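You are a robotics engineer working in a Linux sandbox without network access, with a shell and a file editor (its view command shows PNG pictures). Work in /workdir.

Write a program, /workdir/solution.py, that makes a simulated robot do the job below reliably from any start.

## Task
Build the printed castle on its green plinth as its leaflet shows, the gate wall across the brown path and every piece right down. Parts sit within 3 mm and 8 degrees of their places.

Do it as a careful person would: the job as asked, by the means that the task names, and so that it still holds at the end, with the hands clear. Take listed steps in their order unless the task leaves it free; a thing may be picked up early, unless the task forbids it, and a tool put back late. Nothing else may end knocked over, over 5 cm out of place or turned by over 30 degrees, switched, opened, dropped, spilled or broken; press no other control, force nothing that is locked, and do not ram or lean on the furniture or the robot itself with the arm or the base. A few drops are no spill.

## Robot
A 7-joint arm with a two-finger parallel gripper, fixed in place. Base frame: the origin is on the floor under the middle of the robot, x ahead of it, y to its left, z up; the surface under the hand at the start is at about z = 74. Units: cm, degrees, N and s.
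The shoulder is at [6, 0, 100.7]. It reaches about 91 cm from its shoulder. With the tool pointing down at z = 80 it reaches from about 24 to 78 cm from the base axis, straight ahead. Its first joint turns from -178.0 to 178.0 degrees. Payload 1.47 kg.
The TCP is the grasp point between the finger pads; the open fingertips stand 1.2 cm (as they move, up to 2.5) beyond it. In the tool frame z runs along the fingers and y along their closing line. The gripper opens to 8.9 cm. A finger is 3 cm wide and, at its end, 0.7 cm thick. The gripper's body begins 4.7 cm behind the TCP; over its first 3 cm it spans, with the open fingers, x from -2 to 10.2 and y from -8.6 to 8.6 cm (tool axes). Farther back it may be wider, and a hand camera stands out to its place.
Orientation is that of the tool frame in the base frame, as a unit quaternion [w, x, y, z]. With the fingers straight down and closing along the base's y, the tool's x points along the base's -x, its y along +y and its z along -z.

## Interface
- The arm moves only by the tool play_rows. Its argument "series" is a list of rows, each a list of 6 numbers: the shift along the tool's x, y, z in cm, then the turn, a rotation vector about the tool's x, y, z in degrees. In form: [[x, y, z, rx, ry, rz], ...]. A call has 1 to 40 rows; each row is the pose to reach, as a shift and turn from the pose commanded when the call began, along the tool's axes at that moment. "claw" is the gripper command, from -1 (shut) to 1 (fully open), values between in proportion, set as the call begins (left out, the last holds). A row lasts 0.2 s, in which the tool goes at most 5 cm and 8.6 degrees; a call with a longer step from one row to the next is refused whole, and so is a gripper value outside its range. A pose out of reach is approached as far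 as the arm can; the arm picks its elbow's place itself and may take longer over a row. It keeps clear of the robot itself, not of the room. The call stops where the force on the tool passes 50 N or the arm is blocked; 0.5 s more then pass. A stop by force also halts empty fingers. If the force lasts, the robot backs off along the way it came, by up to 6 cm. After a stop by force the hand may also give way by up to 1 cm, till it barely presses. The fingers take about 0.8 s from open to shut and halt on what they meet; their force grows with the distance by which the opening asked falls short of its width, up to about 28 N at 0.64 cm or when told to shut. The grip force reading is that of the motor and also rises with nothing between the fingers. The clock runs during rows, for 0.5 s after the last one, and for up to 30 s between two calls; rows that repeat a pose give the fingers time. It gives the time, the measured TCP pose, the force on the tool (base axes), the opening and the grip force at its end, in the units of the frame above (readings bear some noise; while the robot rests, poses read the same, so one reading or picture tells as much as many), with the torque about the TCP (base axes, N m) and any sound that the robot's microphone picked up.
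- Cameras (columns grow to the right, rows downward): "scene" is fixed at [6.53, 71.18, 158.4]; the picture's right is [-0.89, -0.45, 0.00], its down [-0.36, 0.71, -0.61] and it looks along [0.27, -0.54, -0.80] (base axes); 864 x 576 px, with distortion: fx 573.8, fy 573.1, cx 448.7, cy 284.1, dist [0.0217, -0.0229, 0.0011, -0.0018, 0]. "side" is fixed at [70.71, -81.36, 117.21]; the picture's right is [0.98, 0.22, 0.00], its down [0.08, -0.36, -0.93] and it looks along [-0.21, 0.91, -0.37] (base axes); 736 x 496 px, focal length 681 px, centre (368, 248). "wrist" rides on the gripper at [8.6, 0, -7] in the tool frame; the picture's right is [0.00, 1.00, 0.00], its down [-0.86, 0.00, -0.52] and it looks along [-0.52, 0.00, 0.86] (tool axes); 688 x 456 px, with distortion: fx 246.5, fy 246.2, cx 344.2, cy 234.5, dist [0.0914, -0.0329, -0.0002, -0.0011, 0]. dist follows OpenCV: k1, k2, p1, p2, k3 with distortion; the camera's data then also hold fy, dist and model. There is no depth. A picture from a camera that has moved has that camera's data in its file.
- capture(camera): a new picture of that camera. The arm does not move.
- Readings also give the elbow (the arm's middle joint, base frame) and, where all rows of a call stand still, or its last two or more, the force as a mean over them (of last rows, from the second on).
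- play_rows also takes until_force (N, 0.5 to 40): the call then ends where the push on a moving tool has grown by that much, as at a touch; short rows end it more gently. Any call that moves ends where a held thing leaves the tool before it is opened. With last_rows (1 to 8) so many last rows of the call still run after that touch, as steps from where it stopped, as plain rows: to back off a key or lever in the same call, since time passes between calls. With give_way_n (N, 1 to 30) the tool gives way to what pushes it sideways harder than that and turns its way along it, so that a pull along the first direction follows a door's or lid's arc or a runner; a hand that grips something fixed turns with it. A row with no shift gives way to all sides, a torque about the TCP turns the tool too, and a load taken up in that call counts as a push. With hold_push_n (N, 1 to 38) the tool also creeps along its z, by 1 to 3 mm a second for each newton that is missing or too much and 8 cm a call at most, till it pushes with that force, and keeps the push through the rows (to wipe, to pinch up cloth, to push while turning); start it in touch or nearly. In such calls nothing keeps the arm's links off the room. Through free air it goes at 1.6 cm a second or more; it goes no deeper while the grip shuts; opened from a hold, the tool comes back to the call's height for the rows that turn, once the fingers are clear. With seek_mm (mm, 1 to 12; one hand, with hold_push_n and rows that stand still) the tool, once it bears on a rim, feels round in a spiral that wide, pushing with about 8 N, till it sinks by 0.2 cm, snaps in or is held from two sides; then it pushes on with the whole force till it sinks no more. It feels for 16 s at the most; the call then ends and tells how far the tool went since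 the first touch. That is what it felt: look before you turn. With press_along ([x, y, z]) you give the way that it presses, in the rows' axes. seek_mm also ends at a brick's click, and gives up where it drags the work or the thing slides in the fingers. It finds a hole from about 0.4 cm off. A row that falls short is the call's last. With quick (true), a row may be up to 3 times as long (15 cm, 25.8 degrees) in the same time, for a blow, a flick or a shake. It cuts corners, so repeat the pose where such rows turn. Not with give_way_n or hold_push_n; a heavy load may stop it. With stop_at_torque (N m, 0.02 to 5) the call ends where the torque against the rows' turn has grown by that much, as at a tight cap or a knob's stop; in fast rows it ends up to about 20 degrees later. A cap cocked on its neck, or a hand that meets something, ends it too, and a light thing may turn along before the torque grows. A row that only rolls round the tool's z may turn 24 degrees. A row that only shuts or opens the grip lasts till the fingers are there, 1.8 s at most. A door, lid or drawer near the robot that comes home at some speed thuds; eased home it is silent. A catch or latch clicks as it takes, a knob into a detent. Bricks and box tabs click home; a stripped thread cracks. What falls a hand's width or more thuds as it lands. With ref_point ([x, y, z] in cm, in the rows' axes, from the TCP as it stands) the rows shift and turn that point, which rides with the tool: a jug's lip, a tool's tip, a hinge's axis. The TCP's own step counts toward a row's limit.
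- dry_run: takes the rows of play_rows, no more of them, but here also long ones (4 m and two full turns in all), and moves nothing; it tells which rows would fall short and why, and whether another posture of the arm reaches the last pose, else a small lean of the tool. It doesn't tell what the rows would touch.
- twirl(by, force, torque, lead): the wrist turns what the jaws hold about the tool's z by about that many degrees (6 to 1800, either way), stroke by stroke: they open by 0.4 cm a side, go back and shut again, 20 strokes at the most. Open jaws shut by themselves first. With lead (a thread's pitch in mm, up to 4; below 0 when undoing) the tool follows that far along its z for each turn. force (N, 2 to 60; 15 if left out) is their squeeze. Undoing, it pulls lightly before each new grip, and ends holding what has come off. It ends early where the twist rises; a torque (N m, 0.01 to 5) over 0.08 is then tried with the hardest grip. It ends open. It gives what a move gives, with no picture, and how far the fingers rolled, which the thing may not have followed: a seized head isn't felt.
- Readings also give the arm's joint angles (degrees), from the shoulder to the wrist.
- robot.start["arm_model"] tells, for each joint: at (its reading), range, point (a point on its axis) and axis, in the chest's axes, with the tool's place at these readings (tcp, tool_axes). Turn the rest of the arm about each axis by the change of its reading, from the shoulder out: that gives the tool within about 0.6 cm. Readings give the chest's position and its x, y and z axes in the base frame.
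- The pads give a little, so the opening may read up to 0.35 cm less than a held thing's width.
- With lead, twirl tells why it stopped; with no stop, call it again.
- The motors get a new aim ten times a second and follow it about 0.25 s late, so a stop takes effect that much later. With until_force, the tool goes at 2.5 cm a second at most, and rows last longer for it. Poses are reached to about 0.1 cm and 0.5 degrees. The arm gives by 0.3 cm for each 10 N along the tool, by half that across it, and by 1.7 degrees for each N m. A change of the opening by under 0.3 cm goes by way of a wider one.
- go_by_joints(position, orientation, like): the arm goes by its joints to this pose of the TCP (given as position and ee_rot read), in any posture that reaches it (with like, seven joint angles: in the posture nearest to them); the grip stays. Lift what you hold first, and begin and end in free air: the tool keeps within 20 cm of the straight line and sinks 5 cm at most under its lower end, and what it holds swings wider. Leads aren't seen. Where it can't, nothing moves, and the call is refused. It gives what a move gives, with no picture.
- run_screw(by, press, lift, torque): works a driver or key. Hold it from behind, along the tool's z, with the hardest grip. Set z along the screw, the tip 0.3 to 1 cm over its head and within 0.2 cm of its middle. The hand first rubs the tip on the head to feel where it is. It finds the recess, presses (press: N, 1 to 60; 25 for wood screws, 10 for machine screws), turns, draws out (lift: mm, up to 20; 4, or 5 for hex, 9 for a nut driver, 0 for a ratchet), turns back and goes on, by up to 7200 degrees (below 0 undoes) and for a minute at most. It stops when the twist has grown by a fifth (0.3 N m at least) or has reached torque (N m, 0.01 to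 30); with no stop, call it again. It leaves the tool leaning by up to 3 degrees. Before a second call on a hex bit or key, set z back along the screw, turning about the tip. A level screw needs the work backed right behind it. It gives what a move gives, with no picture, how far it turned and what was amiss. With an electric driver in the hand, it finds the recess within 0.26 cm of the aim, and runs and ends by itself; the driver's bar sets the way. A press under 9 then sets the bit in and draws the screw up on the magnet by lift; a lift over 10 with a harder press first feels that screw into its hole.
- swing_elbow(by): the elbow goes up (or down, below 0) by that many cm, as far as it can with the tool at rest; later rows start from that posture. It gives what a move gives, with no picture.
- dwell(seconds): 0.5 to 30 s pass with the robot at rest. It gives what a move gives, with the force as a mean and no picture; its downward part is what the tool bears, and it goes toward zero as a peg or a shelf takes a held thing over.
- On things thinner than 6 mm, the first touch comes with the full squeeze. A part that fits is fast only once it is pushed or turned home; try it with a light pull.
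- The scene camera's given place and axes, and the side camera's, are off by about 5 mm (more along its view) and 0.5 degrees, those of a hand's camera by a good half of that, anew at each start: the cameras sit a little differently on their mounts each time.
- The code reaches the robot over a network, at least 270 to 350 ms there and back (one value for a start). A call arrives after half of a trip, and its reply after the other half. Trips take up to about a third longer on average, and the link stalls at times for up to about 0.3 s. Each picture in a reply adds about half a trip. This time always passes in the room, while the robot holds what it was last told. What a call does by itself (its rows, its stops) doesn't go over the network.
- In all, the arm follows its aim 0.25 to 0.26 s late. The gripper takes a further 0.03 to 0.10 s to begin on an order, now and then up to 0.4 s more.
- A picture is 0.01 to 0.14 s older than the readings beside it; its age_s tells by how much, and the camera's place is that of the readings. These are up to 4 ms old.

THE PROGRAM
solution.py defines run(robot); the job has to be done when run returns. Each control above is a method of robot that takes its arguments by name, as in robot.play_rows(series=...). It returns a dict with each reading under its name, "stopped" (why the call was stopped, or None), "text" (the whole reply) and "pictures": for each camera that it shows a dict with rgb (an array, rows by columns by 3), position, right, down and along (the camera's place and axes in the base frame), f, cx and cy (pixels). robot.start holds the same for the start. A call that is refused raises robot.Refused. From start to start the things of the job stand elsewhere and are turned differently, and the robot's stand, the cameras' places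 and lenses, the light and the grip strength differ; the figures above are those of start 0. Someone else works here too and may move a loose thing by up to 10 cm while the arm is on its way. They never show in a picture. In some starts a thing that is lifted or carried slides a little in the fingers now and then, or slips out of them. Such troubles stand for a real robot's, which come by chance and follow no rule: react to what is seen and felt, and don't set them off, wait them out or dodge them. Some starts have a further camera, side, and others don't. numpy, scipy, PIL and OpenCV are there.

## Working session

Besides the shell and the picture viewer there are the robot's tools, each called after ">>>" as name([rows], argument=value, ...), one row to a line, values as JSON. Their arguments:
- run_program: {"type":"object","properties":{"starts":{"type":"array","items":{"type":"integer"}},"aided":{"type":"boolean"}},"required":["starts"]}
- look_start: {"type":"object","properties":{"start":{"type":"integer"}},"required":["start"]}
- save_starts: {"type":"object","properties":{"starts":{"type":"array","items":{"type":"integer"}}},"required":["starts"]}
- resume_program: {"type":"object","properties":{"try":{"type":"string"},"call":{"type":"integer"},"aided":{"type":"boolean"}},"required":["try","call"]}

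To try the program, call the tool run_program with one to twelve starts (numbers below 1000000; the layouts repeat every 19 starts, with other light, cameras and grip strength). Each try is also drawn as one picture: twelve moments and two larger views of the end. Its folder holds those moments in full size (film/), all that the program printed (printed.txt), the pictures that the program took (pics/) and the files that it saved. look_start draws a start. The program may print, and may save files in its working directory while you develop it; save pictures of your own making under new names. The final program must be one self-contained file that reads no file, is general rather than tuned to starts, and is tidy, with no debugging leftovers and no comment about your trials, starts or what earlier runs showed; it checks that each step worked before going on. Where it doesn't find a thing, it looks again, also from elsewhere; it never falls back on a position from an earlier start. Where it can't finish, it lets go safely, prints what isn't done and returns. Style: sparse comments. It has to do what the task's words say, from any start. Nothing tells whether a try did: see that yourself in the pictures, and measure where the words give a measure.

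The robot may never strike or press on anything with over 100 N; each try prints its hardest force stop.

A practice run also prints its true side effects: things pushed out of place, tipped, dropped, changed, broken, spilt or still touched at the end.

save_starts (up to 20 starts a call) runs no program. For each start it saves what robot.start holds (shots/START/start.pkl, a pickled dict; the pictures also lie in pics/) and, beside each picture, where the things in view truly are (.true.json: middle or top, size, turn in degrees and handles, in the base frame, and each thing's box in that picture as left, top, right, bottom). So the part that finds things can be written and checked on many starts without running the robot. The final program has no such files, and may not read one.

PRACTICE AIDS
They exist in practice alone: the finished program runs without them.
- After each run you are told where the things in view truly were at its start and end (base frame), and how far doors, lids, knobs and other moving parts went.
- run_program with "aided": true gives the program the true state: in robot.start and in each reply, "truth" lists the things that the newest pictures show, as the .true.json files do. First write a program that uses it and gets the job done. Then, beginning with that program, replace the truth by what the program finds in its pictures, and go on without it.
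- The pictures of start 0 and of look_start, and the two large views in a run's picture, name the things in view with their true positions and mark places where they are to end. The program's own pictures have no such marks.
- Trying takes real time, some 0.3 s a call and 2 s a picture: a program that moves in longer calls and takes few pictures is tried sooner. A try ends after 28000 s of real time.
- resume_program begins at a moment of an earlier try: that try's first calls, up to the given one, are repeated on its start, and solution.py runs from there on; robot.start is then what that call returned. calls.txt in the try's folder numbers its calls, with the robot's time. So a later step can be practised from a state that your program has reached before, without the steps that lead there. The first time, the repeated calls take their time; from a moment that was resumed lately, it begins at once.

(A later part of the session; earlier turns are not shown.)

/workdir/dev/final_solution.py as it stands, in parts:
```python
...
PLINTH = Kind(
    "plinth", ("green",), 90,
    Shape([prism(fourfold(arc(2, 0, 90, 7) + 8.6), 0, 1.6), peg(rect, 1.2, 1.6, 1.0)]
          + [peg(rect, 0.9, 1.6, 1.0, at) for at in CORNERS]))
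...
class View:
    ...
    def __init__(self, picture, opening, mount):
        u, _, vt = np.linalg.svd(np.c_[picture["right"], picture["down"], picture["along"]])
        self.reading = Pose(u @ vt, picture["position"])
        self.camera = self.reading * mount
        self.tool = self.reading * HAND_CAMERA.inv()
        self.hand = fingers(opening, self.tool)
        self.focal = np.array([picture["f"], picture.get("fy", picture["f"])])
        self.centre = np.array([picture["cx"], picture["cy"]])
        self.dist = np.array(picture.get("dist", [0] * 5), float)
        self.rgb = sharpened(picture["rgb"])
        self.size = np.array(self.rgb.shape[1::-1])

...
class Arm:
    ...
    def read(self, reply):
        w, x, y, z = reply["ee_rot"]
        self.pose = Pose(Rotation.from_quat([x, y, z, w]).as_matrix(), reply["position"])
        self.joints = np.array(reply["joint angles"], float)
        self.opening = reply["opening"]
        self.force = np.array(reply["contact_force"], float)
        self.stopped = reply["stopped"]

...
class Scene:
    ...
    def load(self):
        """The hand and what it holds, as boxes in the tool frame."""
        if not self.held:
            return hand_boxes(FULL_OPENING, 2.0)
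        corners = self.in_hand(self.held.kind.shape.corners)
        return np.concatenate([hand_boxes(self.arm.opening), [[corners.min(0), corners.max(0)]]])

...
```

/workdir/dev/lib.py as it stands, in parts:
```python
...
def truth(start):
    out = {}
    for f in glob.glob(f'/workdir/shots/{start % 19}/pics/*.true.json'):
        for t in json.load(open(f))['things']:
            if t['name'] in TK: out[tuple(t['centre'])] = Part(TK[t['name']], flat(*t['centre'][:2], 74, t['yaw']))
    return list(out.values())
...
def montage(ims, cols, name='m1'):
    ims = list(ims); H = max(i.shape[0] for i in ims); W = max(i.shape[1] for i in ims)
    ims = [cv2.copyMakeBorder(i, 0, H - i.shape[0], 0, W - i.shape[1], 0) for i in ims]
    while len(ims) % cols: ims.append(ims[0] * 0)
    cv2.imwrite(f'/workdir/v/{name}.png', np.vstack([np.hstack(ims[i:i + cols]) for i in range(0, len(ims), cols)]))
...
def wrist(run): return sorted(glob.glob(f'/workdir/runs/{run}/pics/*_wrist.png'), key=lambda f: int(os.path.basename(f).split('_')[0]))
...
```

View /workdir/v/m1.png

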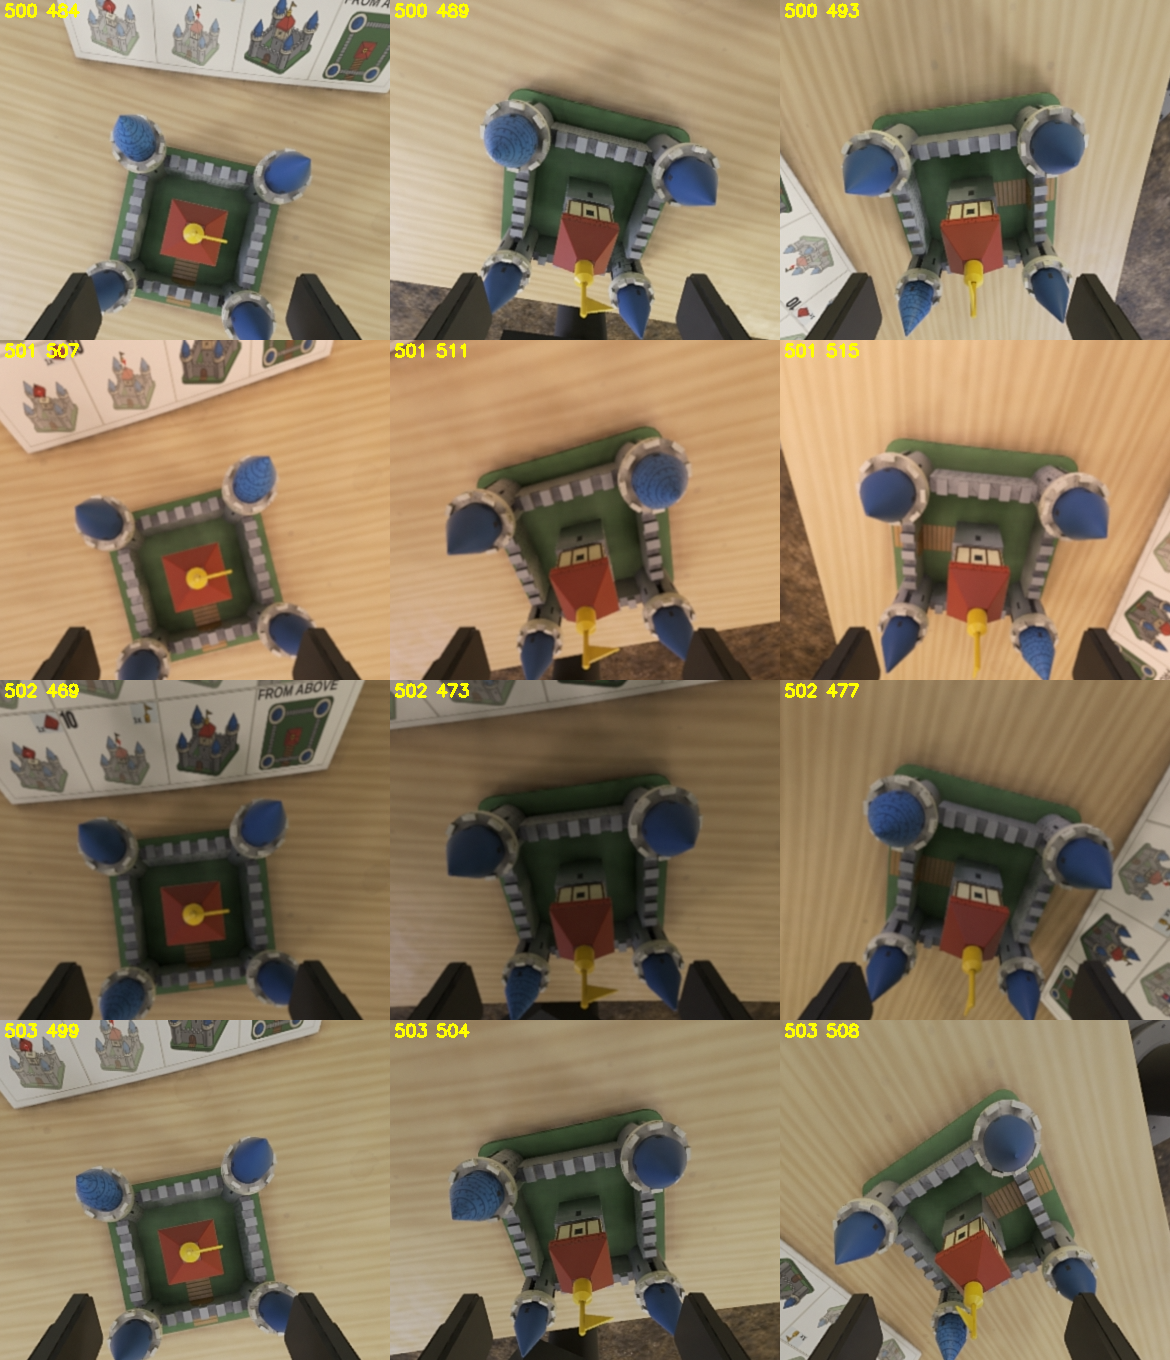

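View /workdir/v/m2.png

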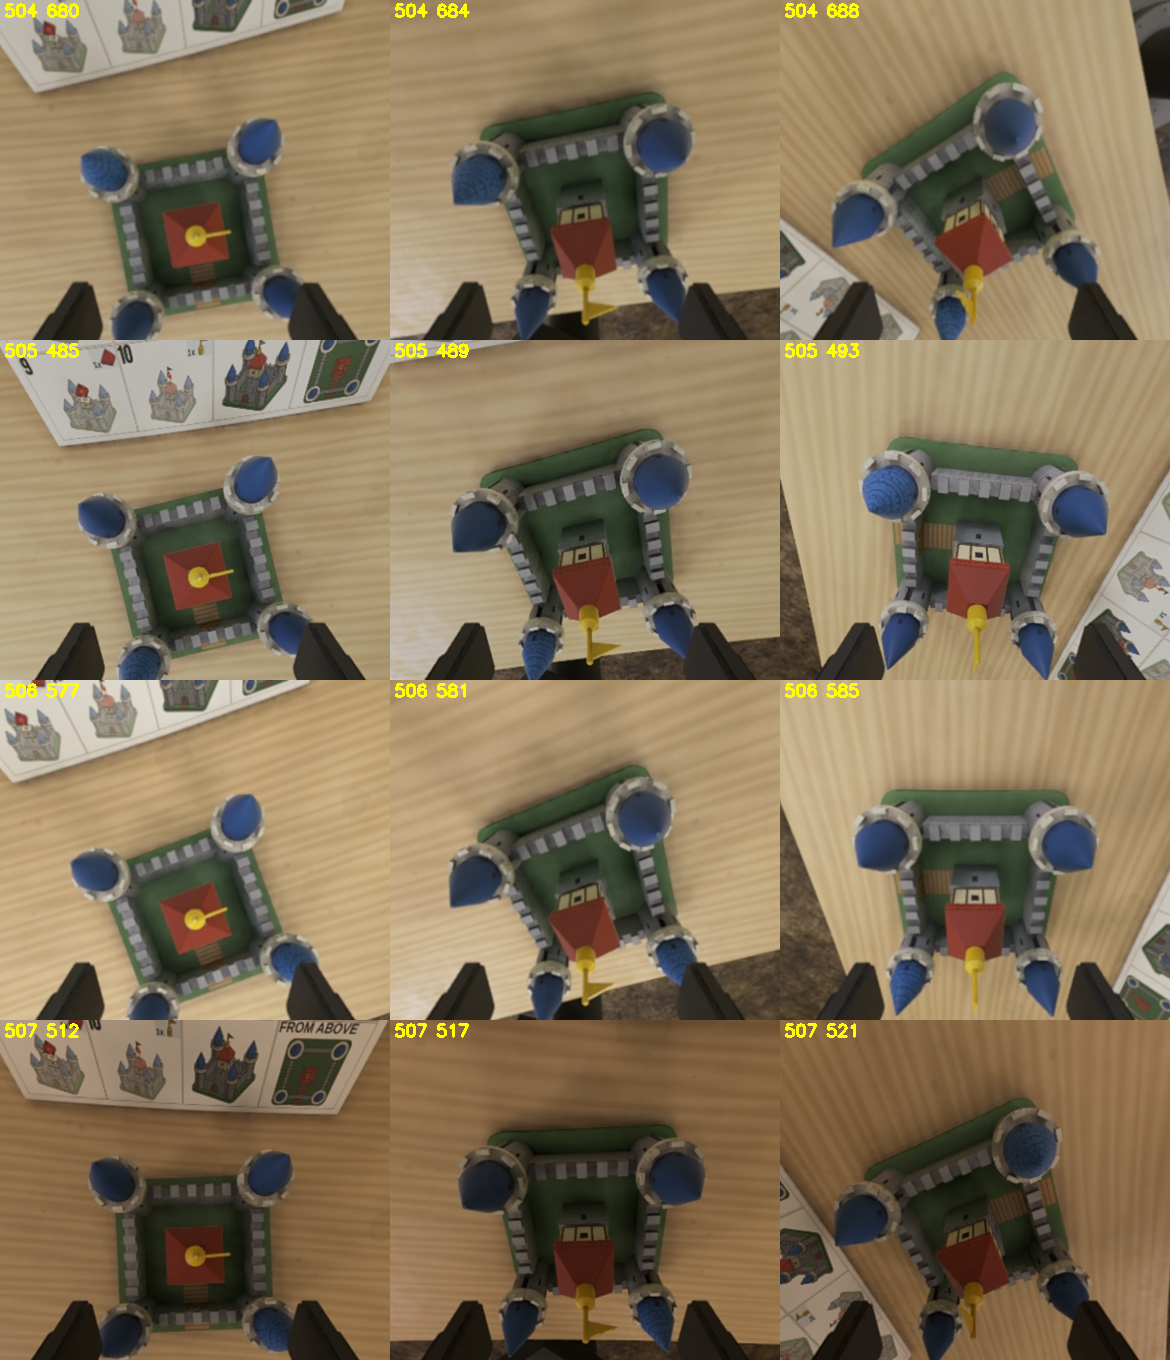

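View /workdir/v/m3.png

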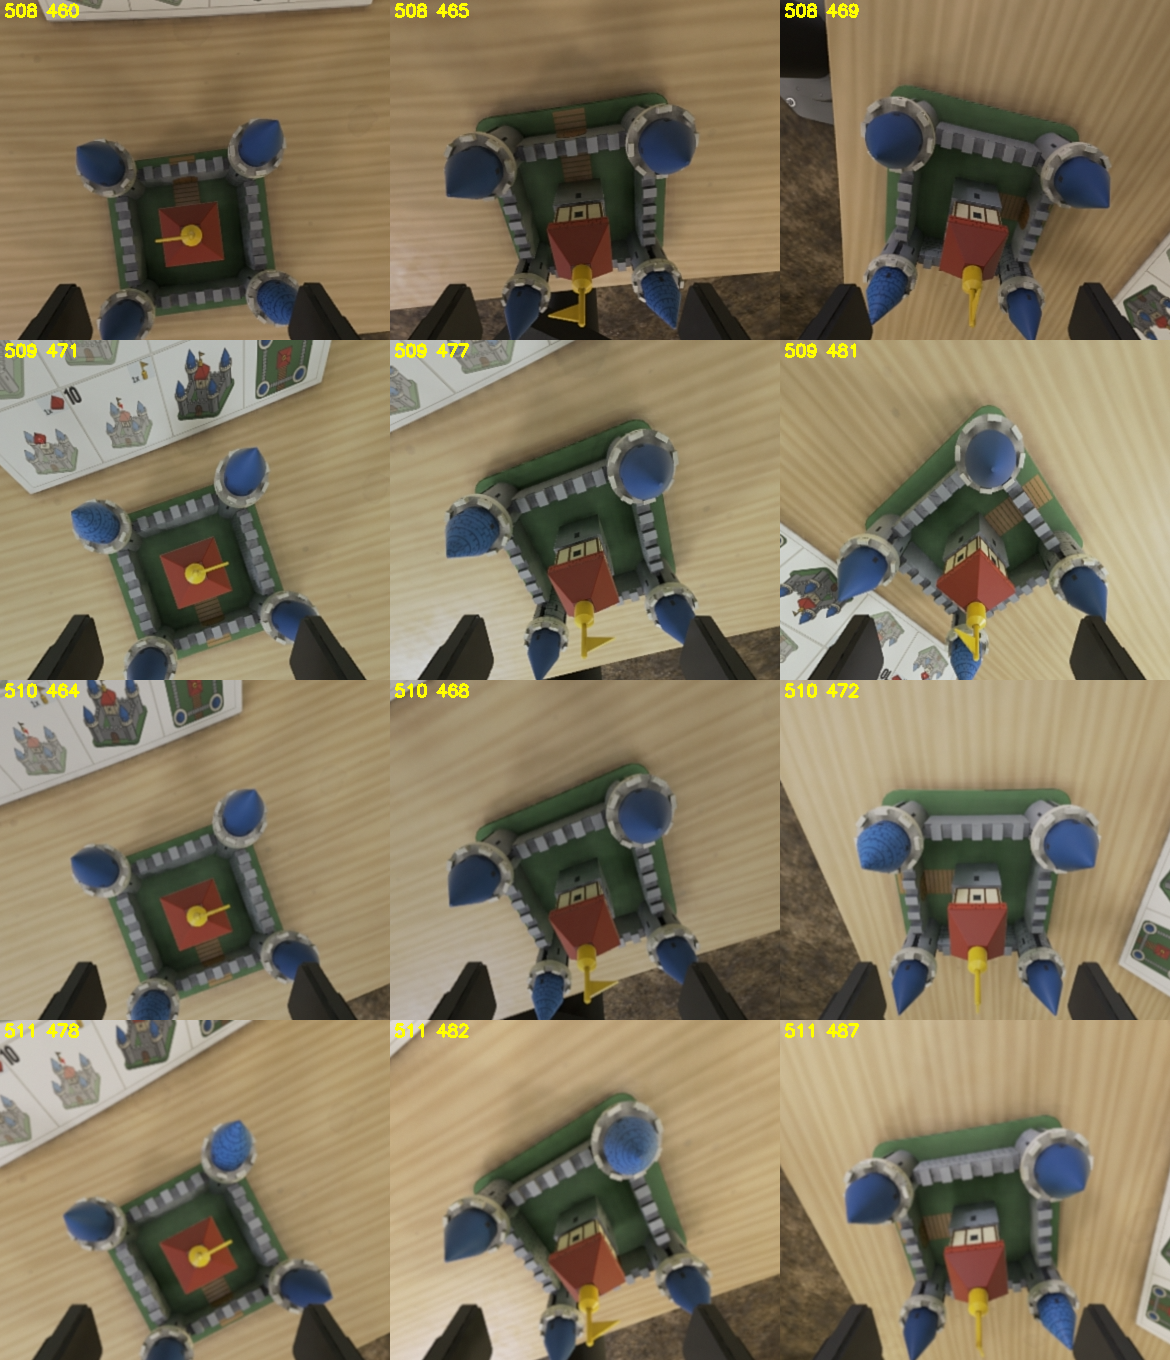

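```bash
cd /workdir; sed -n 1,330p solution.py | grep -n -i "path\|gate" ; grep -n -i "gate" solution.py | head -40
```

```text
281:    door: float = 0.0  # evidence that a wall is the gate wall
281:    door: float = 0.0  # evidence that a wall is the gate wall
826:    """How warm in colour the middle of a wall's face looks: above zero for the gate's door."""
1171:    gate: bool = False
1176:        return "gate wall" if self.gate else self.kind.name
1182:            + [Slot(WALL, flat(0, -7.5, 1.6), gate=True), Slot(KEEP, flat(0, 0, 1.6))]
1845:        if slot.kind is WALL and any(other.gate and not other.part for other in self.slots):
1846:            return parts[-1:] if slot.gate else parts[:-1]
```

```bash
cd /workdir; cat > /tmp/g.py <<'E'
import sys
exec(open('/workdir/dev/lib.py').read())
run, a, b, name = sys.argv[1], int(sys.argv[2]), int(sys.argv[3]), sys.argv[4]
ims=[]
for s in range(a,b+1):
    pl = [p for p in truth(s) if p.kind is PLINTH][0]
    gate = pl.pose.R @ np.array([0,-7.5,3.2]) + pl.pose.t
    n = pl.pose.R[:,1]
    fs = wrist(f'{run}_start{s}')
    best=[]
    for f in fs[int(len(fs)*.5):]:
        d = json.load(open(f[:-4]+'.json'))
        c = np.array(d['position']); to = c-gate; dist=np.linalg.norm(to)
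        R = np.array([d['right'], d['down'], d['along']]); q = R@(-to)
        if q[2]<=0: continue
        u = d['f']*q[0]/q[2]+d['cx']; w = d['f']*q[1]/q[2]+d['cy']
        if not (60<u<630 and 40<w<270): continue
        best.append((-(to@n)/dist/dist, f, u, w))
    best.sort()
    for sc,f,u,w in (best[0], best[-1]):
        im = cv2.copyMakeBorder(cv2.imread(f), 70,70,70,70,0)[int(w):int(w)+140, int(u):int(u)+140]
        im = cv2.resize(im, None, fx=1.6, fy=1.6, interpolation=cv2.INTER_CUBIC)
        im = (255*(im/255.)**.7).astype(np.uint8)
        cv2.putText(im, f'{s} {os.path.basename(f)[:3]}', (4,16), 0, .5, (0,255,255), 2)
        ims.append(im)
montage(ims, 6, name)
E
python3 /tmp/g.py 040 500 511 m1
```

```text
(no output)
```

View /workdir/v/m1.png

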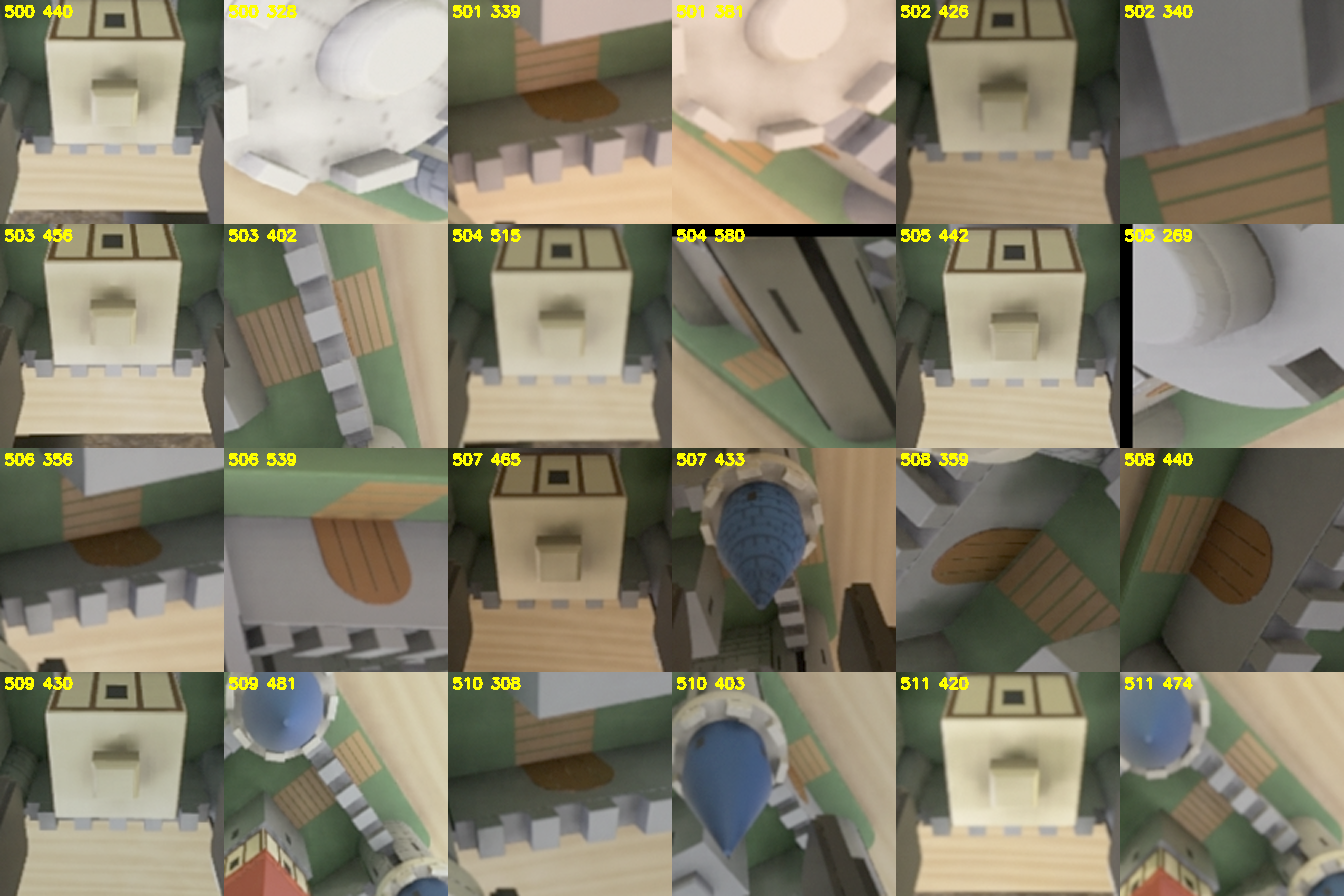

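```bash
cd /workdir; sed -e 's/for f in fs\[int(len(fs)\*.5):\]:/for f in fs[int(len(fs)*.52):int(len(fs)*.70)]:/' -e 's/for sc,f,u,w in (best\[0\], best\[-1\]):/for sc,f,u,w in (best[0], best[2]):/' /tmp/g.py > /tmp/g2.py; python3 /tmp/g2.py 040 500 511 m1
```

```text
(no output)
```

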